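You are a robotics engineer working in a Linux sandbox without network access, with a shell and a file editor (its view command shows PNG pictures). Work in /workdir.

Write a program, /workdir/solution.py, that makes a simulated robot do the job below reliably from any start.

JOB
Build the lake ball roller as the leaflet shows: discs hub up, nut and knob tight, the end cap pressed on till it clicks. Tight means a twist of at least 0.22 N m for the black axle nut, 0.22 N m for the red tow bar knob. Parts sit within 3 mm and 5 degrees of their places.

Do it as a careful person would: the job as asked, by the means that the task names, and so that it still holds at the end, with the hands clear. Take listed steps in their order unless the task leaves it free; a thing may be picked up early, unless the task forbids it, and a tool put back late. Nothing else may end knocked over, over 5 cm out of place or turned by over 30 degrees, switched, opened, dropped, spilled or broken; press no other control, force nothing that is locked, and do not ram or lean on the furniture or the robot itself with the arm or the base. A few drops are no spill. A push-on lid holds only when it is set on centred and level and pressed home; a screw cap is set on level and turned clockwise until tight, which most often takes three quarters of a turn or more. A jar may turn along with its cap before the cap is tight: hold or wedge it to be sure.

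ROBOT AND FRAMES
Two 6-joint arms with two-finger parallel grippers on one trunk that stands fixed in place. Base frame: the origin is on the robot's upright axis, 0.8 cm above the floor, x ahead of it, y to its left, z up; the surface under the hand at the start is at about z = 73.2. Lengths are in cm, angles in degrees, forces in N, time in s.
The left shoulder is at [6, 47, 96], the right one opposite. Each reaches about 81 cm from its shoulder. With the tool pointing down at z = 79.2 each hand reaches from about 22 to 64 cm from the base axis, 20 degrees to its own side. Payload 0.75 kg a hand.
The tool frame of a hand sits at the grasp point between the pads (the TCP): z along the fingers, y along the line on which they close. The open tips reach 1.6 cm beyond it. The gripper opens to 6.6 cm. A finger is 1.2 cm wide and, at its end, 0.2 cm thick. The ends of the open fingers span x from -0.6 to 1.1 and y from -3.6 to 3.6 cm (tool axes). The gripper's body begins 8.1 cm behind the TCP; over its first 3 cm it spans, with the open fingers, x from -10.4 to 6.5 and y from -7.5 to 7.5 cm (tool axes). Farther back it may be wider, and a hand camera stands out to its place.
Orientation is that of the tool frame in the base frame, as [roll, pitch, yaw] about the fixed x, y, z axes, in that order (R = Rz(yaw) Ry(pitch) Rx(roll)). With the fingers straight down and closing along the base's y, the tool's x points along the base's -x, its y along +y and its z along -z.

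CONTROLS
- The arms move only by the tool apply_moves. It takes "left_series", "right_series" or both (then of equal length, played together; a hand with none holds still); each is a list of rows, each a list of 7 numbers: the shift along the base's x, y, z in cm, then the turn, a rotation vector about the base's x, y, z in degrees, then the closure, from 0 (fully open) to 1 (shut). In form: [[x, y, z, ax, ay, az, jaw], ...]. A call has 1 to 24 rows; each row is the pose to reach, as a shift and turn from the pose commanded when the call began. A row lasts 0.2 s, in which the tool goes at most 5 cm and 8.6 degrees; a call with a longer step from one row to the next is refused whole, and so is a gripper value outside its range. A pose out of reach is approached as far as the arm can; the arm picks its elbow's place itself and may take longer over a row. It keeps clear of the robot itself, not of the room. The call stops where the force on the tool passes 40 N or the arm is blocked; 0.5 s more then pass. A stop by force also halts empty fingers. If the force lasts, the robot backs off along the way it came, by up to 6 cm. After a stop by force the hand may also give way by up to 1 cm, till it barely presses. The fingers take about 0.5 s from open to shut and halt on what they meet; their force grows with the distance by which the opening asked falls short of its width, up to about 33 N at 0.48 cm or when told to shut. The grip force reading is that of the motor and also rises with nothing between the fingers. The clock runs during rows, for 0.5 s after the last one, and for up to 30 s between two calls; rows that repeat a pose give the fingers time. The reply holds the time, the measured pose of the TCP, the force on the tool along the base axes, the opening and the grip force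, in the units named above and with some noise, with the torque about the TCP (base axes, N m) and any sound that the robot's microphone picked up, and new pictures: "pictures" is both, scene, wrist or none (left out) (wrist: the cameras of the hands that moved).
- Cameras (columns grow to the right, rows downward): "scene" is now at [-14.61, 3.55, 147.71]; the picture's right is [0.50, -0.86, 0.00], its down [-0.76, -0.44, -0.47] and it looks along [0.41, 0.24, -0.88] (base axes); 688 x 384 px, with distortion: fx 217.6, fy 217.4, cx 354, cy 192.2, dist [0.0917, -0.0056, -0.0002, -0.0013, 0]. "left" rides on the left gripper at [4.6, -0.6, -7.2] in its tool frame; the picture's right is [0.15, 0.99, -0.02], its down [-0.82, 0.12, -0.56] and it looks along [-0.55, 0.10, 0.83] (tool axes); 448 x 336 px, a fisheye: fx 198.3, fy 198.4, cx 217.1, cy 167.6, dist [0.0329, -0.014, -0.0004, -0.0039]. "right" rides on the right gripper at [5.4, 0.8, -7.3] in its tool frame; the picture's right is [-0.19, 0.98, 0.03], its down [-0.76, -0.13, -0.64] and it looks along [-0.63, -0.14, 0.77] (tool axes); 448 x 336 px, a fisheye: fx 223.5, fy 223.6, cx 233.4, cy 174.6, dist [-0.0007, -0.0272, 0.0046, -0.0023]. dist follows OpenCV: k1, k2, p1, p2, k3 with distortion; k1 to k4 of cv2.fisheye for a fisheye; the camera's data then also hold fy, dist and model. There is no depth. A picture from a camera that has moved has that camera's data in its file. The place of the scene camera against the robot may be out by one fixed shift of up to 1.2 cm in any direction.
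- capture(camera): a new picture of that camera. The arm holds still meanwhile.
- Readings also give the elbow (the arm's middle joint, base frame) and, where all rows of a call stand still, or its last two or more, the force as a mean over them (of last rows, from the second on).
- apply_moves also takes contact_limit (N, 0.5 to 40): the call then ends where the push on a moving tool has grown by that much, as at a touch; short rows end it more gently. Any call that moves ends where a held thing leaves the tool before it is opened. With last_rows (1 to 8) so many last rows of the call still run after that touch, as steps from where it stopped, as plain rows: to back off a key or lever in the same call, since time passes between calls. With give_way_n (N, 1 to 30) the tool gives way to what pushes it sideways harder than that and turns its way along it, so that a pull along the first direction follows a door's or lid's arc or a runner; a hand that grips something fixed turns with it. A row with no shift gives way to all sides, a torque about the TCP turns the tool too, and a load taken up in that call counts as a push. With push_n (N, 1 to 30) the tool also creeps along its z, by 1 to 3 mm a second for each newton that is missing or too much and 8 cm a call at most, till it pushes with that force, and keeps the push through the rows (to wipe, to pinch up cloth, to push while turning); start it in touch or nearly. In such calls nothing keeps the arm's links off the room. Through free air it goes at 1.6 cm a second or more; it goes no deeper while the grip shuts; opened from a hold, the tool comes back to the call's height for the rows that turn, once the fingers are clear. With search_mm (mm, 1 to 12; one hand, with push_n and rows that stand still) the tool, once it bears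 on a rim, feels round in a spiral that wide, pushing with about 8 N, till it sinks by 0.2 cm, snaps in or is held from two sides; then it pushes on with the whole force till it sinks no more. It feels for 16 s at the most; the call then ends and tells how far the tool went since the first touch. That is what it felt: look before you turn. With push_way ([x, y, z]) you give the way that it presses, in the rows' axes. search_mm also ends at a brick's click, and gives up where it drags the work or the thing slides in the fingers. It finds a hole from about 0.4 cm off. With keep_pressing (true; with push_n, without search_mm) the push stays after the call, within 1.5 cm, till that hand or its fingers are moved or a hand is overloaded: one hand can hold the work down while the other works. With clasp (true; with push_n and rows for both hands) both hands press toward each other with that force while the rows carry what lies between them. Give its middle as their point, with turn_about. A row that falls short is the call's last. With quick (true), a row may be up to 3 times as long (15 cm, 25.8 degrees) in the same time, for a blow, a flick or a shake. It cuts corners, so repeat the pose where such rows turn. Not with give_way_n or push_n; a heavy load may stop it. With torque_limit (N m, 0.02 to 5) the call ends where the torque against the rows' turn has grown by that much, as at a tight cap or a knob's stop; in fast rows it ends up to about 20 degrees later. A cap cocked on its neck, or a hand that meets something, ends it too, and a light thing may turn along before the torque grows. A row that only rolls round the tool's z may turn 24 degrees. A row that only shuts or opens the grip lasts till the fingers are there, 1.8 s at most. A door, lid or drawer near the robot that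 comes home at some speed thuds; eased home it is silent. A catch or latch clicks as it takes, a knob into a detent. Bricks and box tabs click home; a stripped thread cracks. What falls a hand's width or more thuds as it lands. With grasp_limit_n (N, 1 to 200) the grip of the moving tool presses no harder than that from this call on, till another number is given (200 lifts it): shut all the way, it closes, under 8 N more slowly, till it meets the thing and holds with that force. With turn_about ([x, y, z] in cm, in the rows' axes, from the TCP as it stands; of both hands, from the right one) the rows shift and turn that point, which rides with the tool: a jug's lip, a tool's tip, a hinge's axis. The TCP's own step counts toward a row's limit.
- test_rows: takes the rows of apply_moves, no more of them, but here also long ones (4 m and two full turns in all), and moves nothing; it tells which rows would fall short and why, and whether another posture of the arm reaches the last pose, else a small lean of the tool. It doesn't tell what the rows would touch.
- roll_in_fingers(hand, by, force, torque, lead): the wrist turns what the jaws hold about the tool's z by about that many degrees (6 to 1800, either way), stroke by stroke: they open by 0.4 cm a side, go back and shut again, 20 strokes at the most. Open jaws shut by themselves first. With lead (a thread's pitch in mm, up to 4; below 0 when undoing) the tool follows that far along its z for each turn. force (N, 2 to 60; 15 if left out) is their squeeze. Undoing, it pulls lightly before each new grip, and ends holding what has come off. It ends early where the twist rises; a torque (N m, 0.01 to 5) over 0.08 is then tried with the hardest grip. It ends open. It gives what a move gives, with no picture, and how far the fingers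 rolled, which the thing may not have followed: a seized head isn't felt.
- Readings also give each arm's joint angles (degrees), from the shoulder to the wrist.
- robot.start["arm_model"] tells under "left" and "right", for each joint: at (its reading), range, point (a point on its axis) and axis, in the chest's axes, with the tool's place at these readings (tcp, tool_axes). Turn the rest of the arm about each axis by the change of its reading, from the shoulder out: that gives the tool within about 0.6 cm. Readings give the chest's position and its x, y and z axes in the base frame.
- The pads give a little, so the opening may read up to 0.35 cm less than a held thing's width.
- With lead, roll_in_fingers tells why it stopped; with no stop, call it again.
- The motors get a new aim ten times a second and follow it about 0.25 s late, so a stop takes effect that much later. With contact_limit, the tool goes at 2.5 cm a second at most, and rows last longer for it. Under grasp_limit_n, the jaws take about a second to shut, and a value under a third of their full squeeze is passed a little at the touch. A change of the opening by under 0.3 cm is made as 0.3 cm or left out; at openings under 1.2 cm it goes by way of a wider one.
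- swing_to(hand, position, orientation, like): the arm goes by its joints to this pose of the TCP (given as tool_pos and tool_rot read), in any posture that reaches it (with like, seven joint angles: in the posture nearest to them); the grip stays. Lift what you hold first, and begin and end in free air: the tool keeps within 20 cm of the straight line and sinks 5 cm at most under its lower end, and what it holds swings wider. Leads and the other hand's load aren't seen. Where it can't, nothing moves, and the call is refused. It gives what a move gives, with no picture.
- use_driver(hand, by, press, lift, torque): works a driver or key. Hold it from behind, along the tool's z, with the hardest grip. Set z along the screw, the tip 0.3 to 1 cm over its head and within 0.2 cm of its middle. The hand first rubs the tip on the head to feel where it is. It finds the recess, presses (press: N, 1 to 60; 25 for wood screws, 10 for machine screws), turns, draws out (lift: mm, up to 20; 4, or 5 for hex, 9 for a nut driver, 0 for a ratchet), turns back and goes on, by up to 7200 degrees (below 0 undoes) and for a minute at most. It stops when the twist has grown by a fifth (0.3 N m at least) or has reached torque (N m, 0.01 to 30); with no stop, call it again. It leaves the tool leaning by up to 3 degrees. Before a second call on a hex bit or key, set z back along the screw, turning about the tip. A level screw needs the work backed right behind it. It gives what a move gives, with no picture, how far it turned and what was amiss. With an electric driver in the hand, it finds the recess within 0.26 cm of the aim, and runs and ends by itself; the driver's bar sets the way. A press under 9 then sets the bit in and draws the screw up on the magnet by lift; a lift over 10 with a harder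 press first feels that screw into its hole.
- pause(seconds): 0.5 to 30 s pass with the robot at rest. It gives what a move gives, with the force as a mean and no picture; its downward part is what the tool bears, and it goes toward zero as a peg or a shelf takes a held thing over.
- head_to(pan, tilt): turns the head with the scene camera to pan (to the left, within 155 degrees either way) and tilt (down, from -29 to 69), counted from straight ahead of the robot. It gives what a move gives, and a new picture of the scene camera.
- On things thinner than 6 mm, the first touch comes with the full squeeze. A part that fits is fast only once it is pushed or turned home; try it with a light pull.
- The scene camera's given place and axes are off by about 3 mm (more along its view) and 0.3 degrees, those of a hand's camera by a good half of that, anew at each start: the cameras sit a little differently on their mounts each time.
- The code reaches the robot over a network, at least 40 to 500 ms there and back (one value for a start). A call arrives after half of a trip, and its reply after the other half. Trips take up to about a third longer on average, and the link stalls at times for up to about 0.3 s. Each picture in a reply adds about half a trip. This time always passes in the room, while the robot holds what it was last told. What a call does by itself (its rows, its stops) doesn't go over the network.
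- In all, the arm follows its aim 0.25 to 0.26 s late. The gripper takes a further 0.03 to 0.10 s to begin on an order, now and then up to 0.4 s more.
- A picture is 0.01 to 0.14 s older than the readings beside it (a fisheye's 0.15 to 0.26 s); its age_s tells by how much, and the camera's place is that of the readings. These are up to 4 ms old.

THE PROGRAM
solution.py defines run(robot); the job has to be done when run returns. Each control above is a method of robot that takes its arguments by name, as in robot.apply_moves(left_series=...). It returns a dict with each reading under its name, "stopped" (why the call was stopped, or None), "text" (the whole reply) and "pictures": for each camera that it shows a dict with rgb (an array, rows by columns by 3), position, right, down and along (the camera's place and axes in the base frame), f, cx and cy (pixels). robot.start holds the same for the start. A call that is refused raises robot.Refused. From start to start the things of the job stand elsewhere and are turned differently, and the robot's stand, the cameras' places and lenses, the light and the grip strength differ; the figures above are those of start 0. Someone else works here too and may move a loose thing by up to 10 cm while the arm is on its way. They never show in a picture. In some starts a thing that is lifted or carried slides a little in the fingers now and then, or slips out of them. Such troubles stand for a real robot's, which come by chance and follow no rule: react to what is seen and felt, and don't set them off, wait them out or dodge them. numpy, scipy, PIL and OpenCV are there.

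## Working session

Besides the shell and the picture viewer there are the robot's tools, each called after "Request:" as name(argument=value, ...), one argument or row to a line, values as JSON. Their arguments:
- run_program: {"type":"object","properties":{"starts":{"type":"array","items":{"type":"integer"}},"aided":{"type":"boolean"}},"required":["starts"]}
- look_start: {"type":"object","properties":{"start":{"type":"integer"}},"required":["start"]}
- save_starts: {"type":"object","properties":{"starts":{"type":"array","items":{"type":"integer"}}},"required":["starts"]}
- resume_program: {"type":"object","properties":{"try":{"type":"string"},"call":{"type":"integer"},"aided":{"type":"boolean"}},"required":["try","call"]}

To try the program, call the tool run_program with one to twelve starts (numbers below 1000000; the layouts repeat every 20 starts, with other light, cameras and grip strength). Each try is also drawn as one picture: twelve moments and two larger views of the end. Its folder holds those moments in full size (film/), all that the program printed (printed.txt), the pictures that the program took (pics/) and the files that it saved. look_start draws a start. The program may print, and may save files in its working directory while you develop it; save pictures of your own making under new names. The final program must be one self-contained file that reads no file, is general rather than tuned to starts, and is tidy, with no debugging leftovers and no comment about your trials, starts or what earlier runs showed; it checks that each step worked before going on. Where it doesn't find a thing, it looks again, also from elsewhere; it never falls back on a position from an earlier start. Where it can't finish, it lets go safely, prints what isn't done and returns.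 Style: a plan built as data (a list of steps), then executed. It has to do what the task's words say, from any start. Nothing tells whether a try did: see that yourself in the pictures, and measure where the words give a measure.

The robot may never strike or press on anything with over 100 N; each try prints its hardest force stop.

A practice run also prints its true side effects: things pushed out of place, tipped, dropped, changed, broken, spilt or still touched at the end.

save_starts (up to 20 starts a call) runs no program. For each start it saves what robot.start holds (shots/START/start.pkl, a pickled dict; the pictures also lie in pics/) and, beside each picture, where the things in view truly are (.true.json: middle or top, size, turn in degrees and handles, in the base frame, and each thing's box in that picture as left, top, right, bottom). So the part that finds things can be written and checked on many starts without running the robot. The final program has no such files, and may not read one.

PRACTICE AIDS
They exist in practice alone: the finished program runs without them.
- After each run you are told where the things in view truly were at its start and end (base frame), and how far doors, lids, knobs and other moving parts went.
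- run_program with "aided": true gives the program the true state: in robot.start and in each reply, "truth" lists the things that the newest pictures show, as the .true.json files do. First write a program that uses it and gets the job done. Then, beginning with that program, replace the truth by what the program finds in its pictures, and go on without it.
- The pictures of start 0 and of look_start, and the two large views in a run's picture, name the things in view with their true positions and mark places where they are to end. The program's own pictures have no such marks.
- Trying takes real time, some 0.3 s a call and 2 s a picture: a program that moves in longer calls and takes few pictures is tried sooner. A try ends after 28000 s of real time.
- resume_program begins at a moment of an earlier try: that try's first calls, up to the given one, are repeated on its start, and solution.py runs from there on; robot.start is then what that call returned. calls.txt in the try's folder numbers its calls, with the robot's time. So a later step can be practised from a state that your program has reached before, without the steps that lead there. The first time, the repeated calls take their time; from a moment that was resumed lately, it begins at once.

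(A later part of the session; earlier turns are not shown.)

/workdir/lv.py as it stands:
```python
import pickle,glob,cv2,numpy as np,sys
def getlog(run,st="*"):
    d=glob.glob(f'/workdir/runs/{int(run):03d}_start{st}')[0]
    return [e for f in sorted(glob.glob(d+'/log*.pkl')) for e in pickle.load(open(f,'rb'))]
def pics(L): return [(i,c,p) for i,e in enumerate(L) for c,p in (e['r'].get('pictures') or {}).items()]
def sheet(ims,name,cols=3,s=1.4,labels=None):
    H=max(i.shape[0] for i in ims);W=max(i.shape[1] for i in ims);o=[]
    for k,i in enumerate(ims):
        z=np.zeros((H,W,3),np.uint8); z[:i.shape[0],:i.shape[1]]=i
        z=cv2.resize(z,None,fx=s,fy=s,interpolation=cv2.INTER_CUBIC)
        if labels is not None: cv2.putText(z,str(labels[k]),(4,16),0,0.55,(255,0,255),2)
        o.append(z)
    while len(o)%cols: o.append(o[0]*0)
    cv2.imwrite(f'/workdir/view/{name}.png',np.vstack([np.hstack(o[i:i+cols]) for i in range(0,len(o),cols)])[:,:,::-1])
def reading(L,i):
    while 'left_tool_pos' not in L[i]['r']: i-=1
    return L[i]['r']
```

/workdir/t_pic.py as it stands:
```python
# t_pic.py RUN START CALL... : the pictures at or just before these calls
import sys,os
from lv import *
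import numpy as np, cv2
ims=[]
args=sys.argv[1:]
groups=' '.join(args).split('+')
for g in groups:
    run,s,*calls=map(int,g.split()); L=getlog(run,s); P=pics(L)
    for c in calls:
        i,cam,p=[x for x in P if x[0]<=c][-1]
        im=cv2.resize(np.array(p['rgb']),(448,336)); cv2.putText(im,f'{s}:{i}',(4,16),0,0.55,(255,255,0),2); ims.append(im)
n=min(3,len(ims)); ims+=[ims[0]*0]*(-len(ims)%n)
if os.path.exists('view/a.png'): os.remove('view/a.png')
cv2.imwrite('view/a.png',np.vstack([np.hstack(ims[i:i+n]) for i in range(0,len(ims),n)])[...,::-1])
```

Request:
run_program(
  starts=[160,161,162,163,164,165,166,167,168,169,170,171],
  aided=false,
)

```text
start 160: the program ran to its end; ended at 2261 s after 677 calls; force stops 0; side effects: none; picture: runs/051_start160/film.png
truly, at the start (base frame, cm): white bush middle [32.1, 7.5, 73.8], turned -108.0 degrees; orange disc middle [60.6, 11.9, 74.0], turned -178.0 degrees; black spacer middle [46.5, 15.7, 74.5], turned 45.0 degrees; green disc middle [42.6, 46.4, 74.0], turned 113.0 degrees; black spacer middle [32.2, -23.7, 74.5], turned -16.0 degrees; green disc middle [67.6, 66.0, 74.0], turned -74.0 degrees; black spacer middle [47.9, 28.0, 74.5], turned -131.0 degrees; green disc middle [47.9, 66.4, 74.0], turned 120.0 degrees; black spacer middle [60.9, -7.1, 74.5], turned 88.0 degrees; orange disc middle [59.9, 49.7, 74.0], turned -176.0 degrees; white bush middle [41.2, -8.2, 73.8], turned -14.0 degrees; grey sleeve middle [48.2, -1.9, 79.0], turned -124.0 degrees; yellow rope bobbin middle [40.3, -13.4, 74.4], turned -43.0 degrees; grey sleeve middle [47.2, -7.4, 79.0], turned 139.0 degrees; side bar middle [38.9, 19.6, 75.2], turned -66.0 degrees; black axle nut middle [32.1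, 2.7, 74.2], turned 33.0 degrees
truly, at the end (base frame, cm): orange disc middle [54.5, 29.6, 93.3], turned 172.0 degrees; black spacer middle [54.5, 29.6, 82.5], turned 36.0 degrees; green disc middle [54.4, 29.6, 80.3], turned 38.0 degrees; green disc middle [54.5, 29.6, 89.0], turned -47.0 degrees; green disc middle [54.4, 29.6, 84.6], turned 37.0 degrees; orange disc middle [54.5, 29.6, 76.0], turned 98.0 degrees; grey sleeve middle [53.5, 20.5, 78.8], turned -6.0 degrees; yellow rope bobbin middle [53.5, 20.4, 84.7], turned 122.0 degrees; grey sleeve middle [53.5, 20.5, 90.7], turned -172.0 degrees; side bar middle [54.0, 25.0, 96.1], turned 85.0 degrees; black axle nut middle [54.5, 29.6, 97.5], turned -179.0 degrees; red tow bar knob middle [53.4, 20.5, 97.5], turned 38.0 degrees; blue end cap middle [54.5, 29.6, 99.6], turned 136.0 degrees
The roller is built.

start 161: the program ran to its end; ended at 1924 s after 650 calls; force stops 0; side effects: none; picture: runs/051_start161/film.png
truly, at the start (base frame, cm): white bush middle [38.5, 7.5, 74.2], turned 26.0 degrees; orange disc middle [40.6, 56.4, 74.4], turned -177.0 degrees; black spacer middle [34.7, -7.2, 74.9], turned 73.0 degrees; green disc middle [29.9, 35.2, 74.4], turned 31.0 degrees; black spacer middle [27.3, -4.9, 74.9], turned 151.0 degrees; green disc middle [51.1, 33.1, 74.4], turned -165.0 degrees; black spacer middle [61.3, -19.7, 74.9], turned 171.0 degrees; green disc middle [54.9, 8.2, 74.4], turned 21.0 degrees; black spacer middle [29.5, 22.2, 74.9], turned 93.0 degrees; orange disc middle [22.7, 54.8, 74.4], turned 177.0 degrees; white bush middle [36.5, 16.4, 74.2], turned -54.0 degrees; grey sleeve middle [42.3, -15.5, 79.4], turned 58.0 degrees; yellow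 rope bobbin middle [53.8, -4.4, 74.8], turned 149.0 degrees; grey sleeve middle [43.2, -19.0, 79.4], turned -13.0 degrees; side bar middle [25.8, 11.2, 75.6], turned 101.0 degrees; black axle nut middle [33.1, -14.6, 74.6], turned -156.0 degrees
truly, at the end (base frame, cm): orange disc middle [42.1, 20.8, 76.4], turned 60.0 degrees; black spacer middle [42.0, 20.7, 82.9], turned 170.0 degrees; green disc middle [42.1, 20.8, 85.1], turned -164.0 degrees; green disc middle [42.1, 20.8, 89.4], turned -103.0 degrees; green disc middle [42.1, 20.7, 80.8], turned -81.0 degrees; black spacer middle [42.1, 20.8, 87.3], turned -159.0 degrees; orange disc middle [42.1, 20.7, 93.8], turned 5.0 degrees; grey sleeve middle [43.0, 11.6, 79.2], turned 119.0 degrees; yellow rope bobbin middle [43.0, 11.6, 85.2], turned 162.0 degrees; grey sleeve middle [43.0, 11.6, 91.2], turned 99.0 degrees; side bar middle [42.6, 16.1, 96.5], turned -84.0 degrees; black axle nut middle [42.1, 20.8, 97.9], turned -83.0 degrees; red tow bar knob middle [43.0, 11.6, 97.9], turned -91.0 degrees; blue end cap middle [42.1, 20.8, 100.0], turned 4.0 degrees
make room: the green disc slipped out of the fingers
screw on red tow bar knob (tow bar): the red tow bar knob has shifted in the fingers
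The roller is built.

start 162: the program ran to its end; ended at 1908 s after 659 calls; force stops 0; side effects: none; picture: runs/051_start162/film.png
truly, at the start (base frame, cm): white bush middle [45.3, 0.3, 74.7], turned 167.0 degrees; orange disc middle [29.6, 38.1, 74.9], turned -175.0 degrees; black spacer middle [52.7, -14.6, 75.4], turned -157.0 degrees; green disc middle [45.6, 55.9, 74.9], turned -26.0 degrees; black spacer middle [46.5, -8.5, 75.4], turned 117.0 degrees; green disc middle [52.9, 12.2, 74.9], turned 180.0 degrees; black spacer middle [56.2, -0.4, 75.4], turned 118.0 degrees; green disc middle [27.7, 62.3, 74.9], turned -47.0 degrees; black spacer middle [31.1, 25.6, 75.4], turned 61.0 degrees; orange disc middle [47.8, 40.1, 74.9], turned -29.0 degrees; white bush middle [33.1, 12.9, 74.7], turned -27.0 degrees; grey sleeve middle [33.3, -13.8, 79.9], turned -70.0 degrees; yellow rope bobbin middle [35.9, -31.6, 75.3], turned 179.0 degrees; grey sleeve middle [33.1, -18.4, 79.9], turned 95.0 degrees; side bar middle [27.3, 16.3, 76.1], turned 111.0 degrees; black axle nut middle [23.3, 0.4, 75.1], turned 156.0 degrees
truly, at the end (base frame, cm): orange disc middle [43.4, 24.2, 94.3], turned -22.0 degrees; green disc middle [43.4, 24.2, 85.6], turned -105.0 degrees; green disc middle [43.3, 24.2, 81.3], turned 55.0 degrees; green disc middle [43.3, 24.2, 89.9], turned -167.0 degrees; orange disc middle [43.3, 24.3, 76.9], turned -77.0 degrees; grey sleeve middle [43.4, 15.1, 79.7], turned 52.0 degrees; yellow rope bobbin middle [43.3, 15.1, 85.7], turned -11.0 degrees; grey sleeve middle [43.3, 15.0, 91.7], turned 146.0 degrees; side bar middle [43.4, 19.6, 97.0], turned -89.0 degrees; black axle nut middle [43.3,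 24.3, 98.4], turned -66.0 degrees; red tow bar knob middle [43.4, 15.1, 98.4], turned -27.0 degrees; blue end cap middle [43.3, 24.3, 100.5], turned 142.0 degrees
The roller is built.

start 163: the program ran to its end; ended at 1950 s after 661 calls; force stops 0; side effects: none; picture: runs/051_start163/film.png
truly, at the start (base frame, cm): white bush middle [33.4, -25.9, 75.2], turned -152.0 degrees; orange disc middle [56.5, 62.3, 75.5], turned 131.0 degrees; black spacer middle [30.1, 30.2, 76.0], turned -143.0 degrees; green disc middle [60.4, 47.1, 75.5], turned 172.0 degrees; black spacer middle [25.1, -13.5, 76.0], turned 160.0 degrees; green disc middle [66.9, 18.2, 75.5], turned 79.0 degrees; black spacer middle [25.6, -1.3, 76.0], turned -80.0 degrees; green disc middle [42.8, 69.9, 75.5], turned -88.0 degrees; black spacer middle [29.5, -22.8, 76.0], turned -22.0 degrees; orange disc middle [42.0, 50.0, 75.5], turned -10.0 degrees; white bush middle [46.2, 7.4, 75.2], turned 104.0 degrees; grey sleeve middle [39.3, -3.8, 80.4], turned -89.0 degrees; yellow rope bobbin middle [46.7, -8.7, 75.8], turned -42.0 degrees; grey sleeve middle [39.0, -7.5, 80.4], turned 27.0 degrees; side bar middle [36.2, 31.0, 76.6], turned 80.0 degrees; black axle nut middle [56.6, 18.5, 75.7], turned 140.0 degrees
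truly, at the end (base frame, cm): orange disc middle [49.1, 32.1, 77.5], turned 70.0 degrees; green disc middle [49.1, 32.1, 86.1], turned -130.0 degrees; green disc middle [49.2, 32.1, 90.5], turned 89.0 degrees; green disc middle [49.2, 32.1, 81.8], turned 168.0 degrees; orange disc middle [49.1, 32.2, 94.8], turned -167.0 degrees; grey sleeve middle [48.4, 22.9, 80.2], turned 48.0 degrees; yellow rope bobbin middle [48.4, 22.9, 86.2], turned -101.0 degrees; grey sleeve middle [48.4, 22.9, 92.2], turned 105.0 degrees; side bar middle [48.8, 27.5, 97.5], turned -95.0 degrees; black axle nut middle [49.1, 32.1, 99.0], turned -177.0 degrees; red tow bar knob middle [48.4, 22.9, 99.0], turned -78.0 degrees; blue end cap middle [49.1, 32.1, 101.1], turned -75.0 degrees
The roller is built.

start 164: the program ran to its end; ended at 2247 s after 750 calls; force stops 0; side effects: none; picture: runs/051_start164/film.png
truly, at the start (base frame, cm): white bush middle [41.8, -27.6, 74.9], turned -149.0 degrees; orange disc middle [51.3, 67.9, 75.1], turned 13.0 degrees; black spacer middle [55.0, -12.7, 75.6], turned 82.0 degrees; green disc middle [69.2, 61.6, 75.1], turned -103.0 degrees; black spacer middle [51.5, 31.5, 75.6], turned -93.0 degrees; green disc middle [54.8, 41.6, 75.1], turned 171.0 degrees; black spacer middle [57.6, 2.5, 75.6], turned -9.0 degrees; green disc middle [71.0, -17.3, 75.1], turned -55.0 degrees; black spacer middle [39.4, 9.8, 75.6], turned 118.0 degrees; orange disc middle [70.7, 37.5, 75.1], turned 159.0 degrees; white bush middle [51.3, 14.1, 74.9], turned 14.0 degrees; grey sleeve middle [48.9, -2.7, 80.1], turned 160.0 degrees; yellow rope bobbin middle [40.3, -7.4, 75.5], turned 136.0 degrees; grey sleeve middle [46.6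, -10.1, 80.1], turned -47.0 degrees; side bar middle [44.5, 26.4, 76.3], turned 82.0 degrees; black axle nut middle [51.8, -32.4, 75.3], turned -162.0 degrees
truly, at the end (base frame, cm): orange disc middle [60.6, 24.0, 77.1], turned -81.0 degrees; black spacer middle [60.5, 24.1, 92.3], turned 142.0 degrees; green disc middle [60.6, 24.0, 81.4], turned -156.0 degrees; green disc middle [60.6, 24.0, 85.8], turned -74.0 degrees; black spacer middle [60.6, 24.0, 87.9], turned 35.0 degrees; green disc middle [60.5, 24.0, 90.1], turned -87.0 degrees; orange disc middle [60.6, 23.9, 94.4], turned -159.0 degrees; grey sleeve middle [59.6, 14.8, 79.9], turned 159.0 degrees; yellow rope bobbin middle [59.6, 14.8, 85.9], turned -139.0 degrees; grey sleeve middle [59.6, 14.8, 91.9], turned -28.0 degrees; side bar middle [60.1, 19.5, 97.2], turned 85.0 degrees; black axle nut middle [60.6, 24.0, 98.6], turned 178.0 degrees; red tow bar knob middle [59.6, 14.9, 98.6], turned -31.0 degrees; blue end cap middle [60.6, 24.0, 100.7], turned 144.0 degrees
The roller is built.

start 165: the program ran to its end; ended at 2802 s after 1007 calls; force stops 0; side effects: none; picture: runs/051_start165/film.png
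truly, at the start (base frame, cm): white bush middle [37.5, 19.5, 74.0], turned -57.0 degrees; orange disc middle [68.9, -16.0, 74.2], turned -96.0 degrees; black spacer middle [27.0, 30.1, 74.7], turned -64.0 degrees; green disc middle [37.5, 28.3, 74.2], turned -83.0 degrees; black spacer middle [30.5, -9.6, 74.7], turned -123.0 degrees; green disc middle [46.1, 45.5, 74.2], turned 65.0 degrees; black spacer middle [46.2, -30.5, 74.7], turned -90.0 degrees; green disc middle [32.6, 46.0, 74.2], turned 112.0 degrees; black spacer middle [45.4, -5.2, 74.7], turned 28.0 degrees; orange disc middle [57.9, 19.9, 74.2], turned -171.0 degrees; white bush middle [63.1, 3.8, 74.0], turned 2.0 degrees; grey sleeve middle [50.9, -30.6, 79.2], turned -55.0 degrees; yellow rope bobbin middle [42.3, -8.8, 74.6], turned 32.0 degrees; grey sleeve middle [54.2, -34.3, 79.2], turned -139.0 degrees; side bar middle [29.2, 14.2, 75.4], turned -88.0 degrees; black axle nut middle [34.2, -37.8, 74.4], turned 95.0 degrees
truly, at the end (base frame, cm): orange disc middle [49.0, 12.6, 93.5], turned 147.0 degrees; green disc middle [48.9, 12.7, 84.9], turned -178.0 degrees; green disc middle [49.0, 12.6, 80.5], turned -33.0 degrees; black spacer middle [49.0, 12.6, 87.0], turned 155.0 degrees; green disc middle [48.9, 12.6, 89.2], turned 5.0 degrees; black spacer middle [49.0, 12.6, 91.4], turned 147.0 degrees; orange disc middle [48.9, 12.6, 76.2], turned 146.0 degrees; white bush middle [48.9, 12.7, 95.0], turned 54.0 degrees; grey sleeve middle [50.1, 3.5, 79.0], turned -15.0 degrees; yellow rope bobbin middle [50.1, 3.4, 85.0], turned 101.0 degrees; grey sleeve middle [49.9, 3.5, 91.0], turned -17.0 degrees; side bar middle [49.6, 8.0, 96.3], turned 97.0 degrees; black axle nut middle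 [49.0, 12.6, 97.7], turned -148.0 degrees; red tow bar knob middle [50.0, 3.5, 97.7], turned 15.0 degrees; blue end cap middle [49.0, 12.6, 99.8], turned -95.0 degrees
thread green disc (axle): the green disc slipped out of the fingers
thread grey sleeve (tow bar): the grey sleeve does not go on
The roller is built.

start 166: the program ran to its end; ended at 1864 s after 568 calls; force stops 0; side effects: none; picture: runs/051_start166/film.png
truly, at the start (base frame, cm): white bush middle [31.7, -3.6, 75.3], turned 70.0 degrees; orange disc middle [46.4, 64.1, 75.5], turned -36.0 degrees; black spacer middle [38.4, 22.6, 76.0], turned 130.0 degrees; green disc middle [29.8, 44.2, 75.5], turned 100.0 degrees; black spacer middle [30.0, -12.6, 76.0], turned 119.0 degrees; green disc middle [55.3, 15.8, 75.5], turned -154.0 degrees; black spacer middle [23.4, 17.3, 76.0], turned 0.0 degrees; green disc middle [24.5, 69.1, 75.5], turned -9.0 degrees; black spacer middle [59.0, -5.5, 76.0], turned -155.0 degrees; orange disc middle [54.7, 30.7, 75.5], turned -7.0 degrees; white bush middle [38.1, 11.9, 75.3], turned 177.0 degrees; grey sleeve middle [46.9, -2.3, 80.5], turned 12.0 degrees; yellow rope bobbin middle [31.8, 2.3, 75.9], turned 56.0 degrees; grey sleeve middle [44.7, -9.7, 80.5], turned -144.0 degrees; side bar middle [30.3, 27.7, 76.7], turned 89.0 degrees; black axle nut middle [30.9, -18.6, 75.7], turned 110.0 degrees
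truly, at the end (base frame, cm): orange disc middle [41.9, 32.5, 77.5], turned -109.0 degrees; green disc middle [41.9, 32.5, 81.8], turned -61.0 degrees; green disc middle [41.8, 32.5, 86.2], turned -168.0 degrees; green disc middle [41.9, 32.5, 90.5], turned -156.0 degrees; orange disc middle [41.9, 32.5, 94.8], turned 147.0 degrees; grey sleeve middle [42.5, 23.3, 80.3], turned 79.0 degrees; yellow rope bobbin middle [42.5, 23.3, 86.3], turned -84.0 degrees; grey sleeve middle [42.5, 23.3, 92.3], turned -108.0 degrees; side bar middle [42.2, 27.9, 97.6], turned -86.0 degrees; black axle nut middle [41.8, 32.5, 99.0], turned -61.0 degrees; red tow bar knob middle [42.6, 23.4, 99.0], turned -142.0 degrees; blue end cap middle [41.8, 32.5, 101.1], turned 24.0 degrees
The roller is built.

start 167: the program ran to its end; ended at 1854 s after 586 calls; force stops 0; side effects: none; picture: runs/051_start167/film.png
truly, at the start (base frame, cm): white bush middle [29.8, 7.5, 75.1], turned 20.0 degrees; orange disc middle [55.0, 74.3, 75.4], turned -85.0 degrees; black spacer middle [65.7, -6.8, 75.9], turned 68.0 degrees; green disc middle [51.7, 57.3, 75.4], turned -173.0 degrees; black spacer middle [37.1, -1.3, 75.9], turned -2.0 degrees; green disc middle [52.9, 14.1, 75.4], turned 21.0 degrees; black spacer middle [25.5, 17.4, 75.9], turned 103.0 degrees; green disc middle [37.0, 78.8, 75.4], turned -92.0 degrees; black spacer middle [55.8, 28.9, 75.9], turned 85.0 degrees; orange disc middle [36.5, 58.1, 75.4], turned 3.0 degrees; white bush middle [36.9, -6.8, 75.1], turned -100.0 degrees; grey sleeve middle [44.6, -0.1, 80.3], turned 13.0 degrees; yellow rope bobbin middle [33.5, 21.7, 75.7], turned 95.0 degrees; grey sleeve middle [45.8,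 -5.8, 80.3], turned 171.0 degrees; side bar middle [30.4, 38.6, 76.5], turned -147.0 degrees; black axle nut middle [27.2, -14.3, 75.6], turned -145.0 degrees
truly, at the end (base frame, cm): orange disc middle [47.9, 38.7, 94.7], turned -137.0 degrees; green disc middle [47.9, 38.7, 90.3], turned 69.0 degrees; green disc middle [47.9, 38.7, 86.0], turned -18.0 degrees; green disc middle [47.9, 38.8, 81.7], turned 121.0 degrees; orange disc middle [47.9, 38.7, 77.4], turned 113.0 degrees; grey sleeve middle [47.4, 29.6, 80.1], turned 67.0 degrees; yellow rope bobbin middle [47.4, 29.6, 86.1], turned 91.0 degrees; grey sleeve middle [47.4, 29.5, 92.1], turned -105.0 degrees; side bar middle [47.6, 34.1, 97.4], turned -94.0 degrees; black axle nut middle [47.9, 38.7, 98.9], turned 12.0 degrees; red tow bar knob middle [47.3, 29.6, 98.9], turned 53.0 degrees; blue end cap middle [47.9, 38.7, 100.9], turned 136.0 degrees
The roller is built.

start 168: the program ran to its end; ended at 2018 s after 690 calls; force stops 0; side effects: none; picture: runs/051_start168/film.png
truly, at the start (base frame, cm): white bush middle [33.8, 3.3, 73.9], turned -75.0 degrees; orange disc middle [41.1, 61.4, 74.1], turned -37.0 degrees; black spacer middle [45.8, -10.9, 74.6], turned 14.0 degrees; green disc middle [54.9, 27.3, 74.1], turned -152.0 degrees; black spacer middle [35.9, 12.5, 74.6], turned 136.0 degrees; green disc middle [56.3, -8.7, 74.1], turned -172.0 degrees; black spacer middle [24.7, -10.8, 74.6], turned 90.0 degrees; green disc middle [25.1, 54.5, 74.1], turned 6.0 degrees; black spacer middle [37.7, -0.8, 74.6], turned -160.0 degrees; orange disc middle [27.4, 42.2, 74.1], turned -71.0 degrees; white bush middle [52.1, -23.1, 73.9], turned -146.0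 degrees; grey sleeve middle [42.2, -16.1, 79.1], turned 128.0 degrees; yellow rope bobbin middle [47.4, -24.6, 74.5], turned -149.0 degrees; grey sleeve middle [41.0, -19.8, 79.1], turned 2.0 degrees; side bar middle [27.3, 20.8, 75.3], turned 145.0 degrees; black axle nut middle [36.1, 22.2, 74.3], turned -89.0 degrees
truly, at the end (base frame, cm): orange disc middle [43.1, 24.8, 93.4], turned -127.0 degrees; green disc middle [43.2, 24.8, 84.7], turned -92.0 degrees; green disc middle [43.2, 24.7, 89.1], turned 116.0 degrees; green disc middle [43.2, 24.7, 80.4], turned -126.0 degrees; black spacer middle [43.2, 24.7, 82.6], turned -161.0 degrees; orange disc middle [43.1, 24.8, 76.1], turned 175.0 degrees; grey sleeve middle [43.5, 15.6, 78.9], turned -119.0 degrees; yellow rope bobbin middle [43.5, 15.6, 84.8], turned 24.0 degrees; grey sleeve middle [43.6, 15.6, 90.8], turned 128.0 degrees; side bar middle [43.3, 20.1, 96.2], turned -87.0 degrees; black axle nut middle [43.2, 24.8, 97.6], turned -131.0 degrees; red tow bar knob middle [43.6, 15.6, 97.6], turned 153.0 degrees; blue end cap middle [43.2, 24.8, 99.7], turned -70.0 degrees
The roller is built.

start 169: the program ran to its end; ended at 1838 s after 621 calls; force stops 0; side effects: none; picture: runs/051_start169/film.png
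truly, at the start (base frame, cm): white bush middle [55.5, 19.1, 74.0], turned -59.0 degrees; orange disc middle [50.1, 67.3, 74.2], turned 94.0 degrees; black spacer middle [25.8, 9.0, 74.7], turned -96.0 degrees; green disc middle [62.1, 28.4, 74.2], turned -79.0 degrees; black spacer middle [30.0, -19.8, 74.7], turned 153.0 degrees; green disc middle [55.6, 5.9, 74.2], turned 58.0 degrees; black spacer middle [24.3, -16.9, 74.7], turned 54.0 degrees; green disc middle [47.5, 52.9, 74.2], turned 166.0 degrees; black spacer middle [60.2, -18.4, 74.7], turned 84.0 degrees; orange disc middle [34.4, 52.7, 74.2], turned -78.0 degrees; white bush middle [39.5, 34.4, 74.0], turned 74.0 degrees; grey sleeve middle [32.4, -4.4, 79.2], turned -64.0 degrees; yellow rope bobbin middle [38.2, 12.0, 74.6], turned -152.0 degrees; grey sleeve middle [30.7, -10.5, 79.2], turned 66.0 degrees; side bar middle [28.6, 34.9, 75.4], turned -87.0 degrees; black axle nut middle [30.3, 17.2, 74.4], turned 20.0 degrees
truly, at the end (base frame, cm): orange disc middle [46.4, 30.5, 93.5], turned 27.0 degrees; green disc middle [46.5, 30.4, 89.2], turned 3.0 degrees; green disc middle [46.4, 30.4, 84.9], turned 70.0 degrees; green disc middle [46.4, 30.4, 80.5], turned 62.0 degrees; orange disc middle [46.4, 30.4, 76.2], turned -161.0 degrees; grey sleeve middle [46.1, 21.2, 79.0], turned 87.0 degrees; yellow rope bobbin middle [46.1, 21.3, 85.0], turned -135.0 degrees; grey sleeve middle [46.1, 21.2, 91.0], turned -140.0 degrees; side bar middle [46.3, 25.8, 96.3], turned 88.0 degrees; black axle nut middle [46.4, 30.4, 97.7], turned -59.0 degrees; red tow bar knob middle [46.1, 21.2, 97.7], turned 103.0 degrees; blue end cap middle [46.4, 30.4, 99.8], turned -13.0 degrees
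The roller is built.

start 170: the program ran to its end; ended at 2403 s after 736 calls; force stops 0; side effects: none; picture: runs/051_start170/film.png
truly, at the start (base frame, cm): white bush middle [23.9, -4.8, 74.6], turned -1.0 degrees; orange disc middle [48.8, -4.9, 74.8], turned 110.0 degrees; black spacer middle [31.8, 18.4, 75.3], turned 40.0 degrees; green disc middle [56.1, 14.4, 74.8], turned 91.0 degrees; black spacer middle [54.7, -22.3, 75.3], turned 147.0 degrees; green disc middle [42.9, 37.3, 74.8], turned 13.0 degrees; black spacer middle [40.3, -1.8, 75.3], turned 172.0 degrees; green disc middle [30.7, 65.9, 74.8], turned 131.0 degrees; black spacer middle [66.5, -15.8, 75.3], turned 77.0 degrees; orange disc middle [24.1, 30.6, 74.8], turned -170.0 degrees; white bush middle [30.6, -0.8, 74.6], turned 20.0 degrees; grey sleeve middle [42.2, -20.4, 79.8], turned -144.0 degrees; yellow rope bobbin middle [24.6, -25.3, 75.2], turned 8.0 degrees; grey sleeve middle [44.1, -23.0, 79.8], turned -23.0 degrees; side bar middle [25.1, 12.3, 76.0], turned -93.0 degrees; black axle nut middle [50.5, -15.2, 75.0], turned -120.0 degrees
truly, at the end (base frame, cm): orange disc middle [42.3, 18.2, 94.2], turned 131.0 degrees; green disc middle [42.3, 18.3, 85.5], turned -84.0 degrees; black spacer middle [42.2, 18.2, 87.7], turned -32.0 degrees; green disc middle [42.2, 18.2, 81.2], turned -41.0 degrees; green disc middle [42.2, 18.2, 89.8], turned 20.0 degrees; black spacer middle [42.3, 18.2, 92.0], turned -89.0 degrees; orange disc middle [42.2, 18.2, 76.8], turned -2.0 degrees; white bush middle [42.3, 18.2, 95.6], turned 173.0 degrees; grey sleeve middle [43.0, 9.2, 91.6], turned -31.0 degrees; yellow rope bobbin middle [43.0, 9.1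, 85.6], turned 107.0 degrees; grey sleeve middle [43.0, 9.1, 79.6], turned 102.0 degrees; side bar middle [42.7, 13.6, 96.9], turned 95.0 degrees; black axle nut middle [42.2, 18.3, 98.3], turned -80.0 degrees; red tow bar knob middle [43.1, 9.1, 98.3], turned 133.0 degrees; blue end cap middle [42.2, 18.3, 100.4], turned 143.0 degrees
The roller is built.

start 171: the program ran to its end; ended at 1897 s after 603 calls; force stops 0; side effects: none; picture: runs/051_start171/film.png
truly, at the start (base frame, cm): white bush middle [39.2, -16.4, 74.3], turned -103.0 degrees; orange disc middle [58.2, 73.6, 74.5], turned -82.0 degrees; black spacer middle [44.3, -8.8, 75.0], turned 81.0 degrees; green disc middle [30.3, 43.5, 74.5], turned -105.0 degrees; black spacer middle [56.8, 3.8, 75.0], turned 155.0 degrees; green disc middle [61.5, 25.4, 74.5], turned -96.0 degrees; black spacer middle [36.8, 9.1, 75.0], turned -121.0 degrees; green disc middle [53.8, 47.4, 74.5], turned -121.0 degrees; black spacer middle [38.7, 19.4, 75.0], turned 26.0 degrees; orange disc middle [37.2, 60.9, 74.5], turned -66.0 degrees; white bush middle [37.0, 33.7, 74.3], turned -94.0 degrees; grey sleeve middle [34.6, -3.9, 79.5], turned 77.0 degrees; yellow rope bobbin middle [51.3, -22.2, 74.9], turned 166.0 degrees; grey sleeve middle [36.3, -9.1, 79.5], turned -131.0 degrees; side bar middle [31.2, 21.1, 75.7], turned 53.0 degrees; black axle nut middle [24.9, 25.6, 74.7], turned 145.0 degrees
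truly, at the end (base frame, cm): white bush middle [47.0, 30.1, 95.3], turned 172.0 degrees; orange disc middle [47.0, 30.1, 93.8], turned -55.0 degrees; green disc middle [47.0, 30.2, 80.8], turned 74.0 degrees; green disc middle [47.0, 30.2, 89.5], turned 5.0 degrees; green disc middle [47.0, 30.2, 85.2], turned -57.0 degrees; orange disc middle [47.0, 30.2, 76.5], turned -156.0 degrees; grey sleeve middle [46.9, 21.0, 79.3], turned -142.0 degrees; yellow rope bobbin middle [46.9, 21.0, 85.3], turned 96.0 degrees; grey sleeve middle [47.0, 20.9, 91.3], turned -63.0 degrees; side bar middle [47.0, 25.5, 96.6], turned -90.0 degrees; black axle nut middle [47.0, 30.2, 98.0], turned -2.0 degrees; red tow bar knob middle [46.9, 21.0, 98.0], turned 157.0 degrees; blue end cap middle [47.0, 30.2, 100.1], turned -39.0 degrees
The roller is built.
```

```bash
cd /workdir && grep -E "=====|TROUBLE" runs/051_start165/notes.txt | cut -c1-90 | sed -n 12,24p; awk '/===== thread grey/{f=1} f' runs/051_start165/notes.txt | grep -vE "settle|past" | cut -c1-120 | head -48
```

```text
240 ===== thread black spacer (axle)
276 ===== thread orange disc (axle)
315 ===== thread white bush (axle)
331 ===== thread grey sleeve (tow bar)
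485 TROUBLE the grey sleeve does not go on
513 ===== thread yellow bobbin (tow bar)
540 ===== thread grey sleeve (tow bar)
584 ===== bridge side bar (axle)
613 ===== screw on black axle nut (axle)
745 ===== screw on red tow bar knob (tow bar)
944 ===== press on blue end cap (axle)
1004 ===== stand clear
1007 ===== end
331 ===== thread grey sleeve (tow bar)
332 tip [-0.04  0.16  0.  ] 0.89
335 pick right grey sleeve [ 50.97 -30.58] [153.34 312.    35.     3.14   0.     0.     0.  ]
337 inspect grey sleeve [ 50.9  -30.57  74.33] 0.99
338 down [-0.15 -0.05 -0.14]
339 grip 1.86
339 inspect grey sleeve [ 50.63 -30.78  74.38] 0.96
341 regard [ 0.01 -0.03  0.04] 0.95 0.00
343 put [40.5   0.5  73.36] [40.55  0.35 73.46] [235.06  12.55   3.96]
347 pick left grey sleeve [40.55  0.35] [ 92.2  349.19  40.     3.59   0.     0.     0.  ]
350 inspect grey sleeve [40.67  0.3  73.36] 0.99
351 down [-0.11 -0.19  0.15]
352 grip 1.78
352 inspect grey sleeve [40.6   0.21 73.41] 1.00
353 approach [ 80.08 340.     0.    14.3   40.22]
354 regard [-0.06 -0.02 -0.03] 0.99 0.00
357 held [ 0.1   0.09 -0.09] 0.00 [ 11.4 -14.1   3. ]
358 regard [0.03 0.   0.03] 1.00 0.00
363 held [ 0.05 -0.09  0.7 ] 0.00 [  8.3 -10.8   5.4]
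364 regard [0.04 0.03 0.01] 1.00 -0.02
367 held [ 0.39 -0.09  0.66] 0.00 [ 5.3 -5.6 13.8]
368 regard [-0.11 -0.06 -0.01] 1.00 -0.04
373 held [ 0.21 -0.29  0.67] 0.00 [ 4.7 -6.7 12. ]
374 regard [-0.09 -0.01  0.01] 0.96 -0.04
376 held [ 0.32 -0.14  0.63] 0.00 [ 3.6 -5.2 12.6]
377 regard [-0.1  -0.06  0.01] 0.96 -0.04
382 held [ 0.4  -0.06  0.68] 0.00 [ 4.6 -5.3 13. ]
383 regard [-0.02 -0.01  0.01] 0.99 -0.04
386 held [ 0.16 -0.01  0.69] 0.00 [ 1.7 -4.   9.5]
387 regard [0.08 0.05 0.04] 0.99 -0.04
390 held [ 0.44 -0.06  0.7 ] 0.00 [ 6.  -8.  13.5]
391 regard [-0.05 -0.02 -0.03] 0.97 -0.04
396 held [ 0.36 -0.05  0.66] 0.00 [ 5.1 -6.1 12.3]
397 regard [ 0.01  0.   -0.  ] 0.93 -0.04
402 held [ 0.26 -0.19  0.67] 0.00 [ 2.6 -4.2 11.2]
403 regard [ 0.02 -0.01  0.03] 0.99 -0.04
408 held [ 0.29 -0.14  0.68] 0.00 [ 1.8 -4.4 11.2]
409 regard [-0.05  0.01 -0.04] 0.99 -0.04
414 held [ 0.31 -0.12  1.03] 0.00 [ 4.8 -7.6 14.4]
415 regard [ 0.04 -0.03  0.04] 0.95 -0.04
420 held [ 0.24 -0.13  0.81] 0.00 [ 3.3 -5.6 10.3]
421 regard [ 0.11  0.08 -0.03] 0.99 -0.04
424 held [ 0.38 -0.2   0.77] 0.00 [ 3.4 -6.4 11.8]
425 regard [ 0.04  0.01 -0.04] 1.00 -0.04
430 held [ 0.17 -0.01  0.72] 0.00 [  8.5 -10.9   5.6]
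431 regard [ 0.07  0.02 -0.  ] 1.00 -0.04
434 held [ 0.46 -0.07  0.66] 0.00 [ 5.1 -6.8 14.2]
435 regard [-0.09 -0.08 -0.07] 0.99 -0.04
```

```bash
cd /workdir && awk '$1>=355 && $1<=367 || $1>=484 && $1<=513' runs/051_start165/notes.txt | cut -c1-120; cat t_sl.py | head -20; OMP_NUM_THREADS=1 python3 t_pic.py 51 165 352 354 358 364 368 505
```

```text
356 settle 0 [-0.09 -0.02 -0.21] [-0.05  0.17 -0.05  0.4   0.11 -0.4 ]
357 held [ 0.1   0.09 -0.09] 0.00 [ 11.4 -14.1   3. ]
357 past 24.80 0 -0.09
358 regard [0.03 0.   0.03] 1.00 0.00
359 settle 0 [ 0.1  -0.05  0.04] [-0.05 -0.04  0.11 -0.06 -0.37  0.02]
360 settle 1 [-0.11 -0.02 -0.04] [ 0.06 -0.28  0.58  0.   -0.41  0.05]
361 settle 2 [0.01 0.08 0.17] [ 0.05 -0.2   0.09 -0.32  0.07  0.17]
362 settle 3 [-0.07  0.02 -0.1 ] [ 0.1   0.16 -0.17 -0.1   0.32 -0.06]
363 held [ 0.05 -0.09  0.7 ] 0.00 [  8.3 -10.8   5.4]
363 past 22.50 0 0.70
364 regard [0.04 0.03 0.01] 1.00 -0.02
365 settle 0 [-0.26 -0.08  0.02] [ 0.12 -0.09 -0.03  0.42  0.29 -0.29]
366 settle 1 [ 0.02 -0.05  0.1 ] [-0.16  0.06 -0.36  0.6   0.13 -0.65]
367 held [ 0.39 -0.09  0.66] 0.00 [ 5.3 -5.6 13.8]
367 past 22.50 1 0.66
484 held [ 0.28 -0.19  0.61] 0.00 [ 3.7 -7.7 12.9]
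484 past 22.50 23 0.61
485 regard [-0.01 -0.02 -0.01] 0.93 -0.04
485 TROUBLE the grey sleeve does not go on
488 regard [ 0.01 -0.01  0.04] 0.95 -0.04
489 put [34.5  27.5  73.36] [34.45 27.63 73.45] [90.9  85.58  3.26]
493 tip [-0.1  -0.04  0.  ] 0.86
493 pick left grey sleeve [34.45 27.63] [39.09 92.41 40.    3.05  0.    0.    0.  ]
495 inspect grey sleeve [34.42 27.37 73.34] 1.00
496 down [0.01 0.02 0.11]
497 grip 1.78
497 inspect grey sleeve [34.31 27.4  73.43] 0.96
498 approach [ 81.99 340.     0.    14.3   39.73]
500 regard [ 0.04 -0.   -0.02] 0.99 0.00
502 settle 0 [ 0.03 -0.08 -0.01] [ 0.    0.08 -0.07  0.05 -0.13 -0.06]
503 held [-0.05  0.01 -0.11] 0.00 [ 11.9 -13.5   2.3]
503 past 24.80 0 -0.11
504 regard [-0.03  0.01  0.01] 0.97 0.00
505 settle 0 [-0.05  0.1  -0.19] [-0.03  0.    0.26 -0.03  0.04  0.25]
506 settle 1 [-0.01 -0.    0.28] [-0.03 -0.01 -0.54  0.25  0.49 -0.3 ]
507 settle 2 [0.1  0.01 0.2 ] [-0.08  0.1  -0.52  0.09  0.31 -0.2 ]
508 settle 3 [-0.05 -0.05  0.06] [ 0.05  0.03 -0.18  0.05  0.2   0.07]
509 held [-0.12 -0.01 -0.02] 0.00 [ 4.3 -5.2 -0.3]
509 past 22.50 0 -0.02
510 held [ 0.08 -0.13  0.31] 0.00 [ 1.3 -2.1  3.5]
512 tip [ 0.06 -0.02  0.  ] 0.70
513 shows grey sleeve 0.75 1.00
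513 ===== thread yellow bobbin (tow bar)
513 pick left yellow bobbin [42.55 -8.77] [ 65.14 282.    35.     1.24   0.     0.     0.  ]
import sys,re,glob,os
from dev import *
for d in sorted(sum([glob.glob(f'runs/{int(r):03d}_start*') for r in sys.argv[1:]],[])):
    if not os.path.exists(d+'/notes.txt'): continue
    t=open(d+'/notes.txt').read()
    for name,b in re.findall(r'===== (.*?)\n(.*?)(?=\d+ =====|\Z)',t,re.S):
        if 'sleeve' not in name or b.count('past 22.5')<3: continue
        az=float(re.findall(r'approach \[(.*?)\]',b)[0].split()[1]); out=f'{d[5:]} az{az:.0f} pick{re.findall(r"pick left.*?\] \[(.*?)\]",b)[-1].split()[1]}:'
        for l in b.splitlines():
            w=l.replace('[',' ').replace(']',' ').split()
            if len(w)<3: continue
            if w[1]=='regard': out+=' r%.2f'%np.hypot(float(w[2]),float(w[3]))
            if w[1]=='held': h=rot_z(-az)@np.array(w[2:5],float)
            if w[1]=='past' and w[2]=='22.50': out+=' P%s(%.1f,%.1f)'%(w[3],*h[:2])
        print(out[:420])
```

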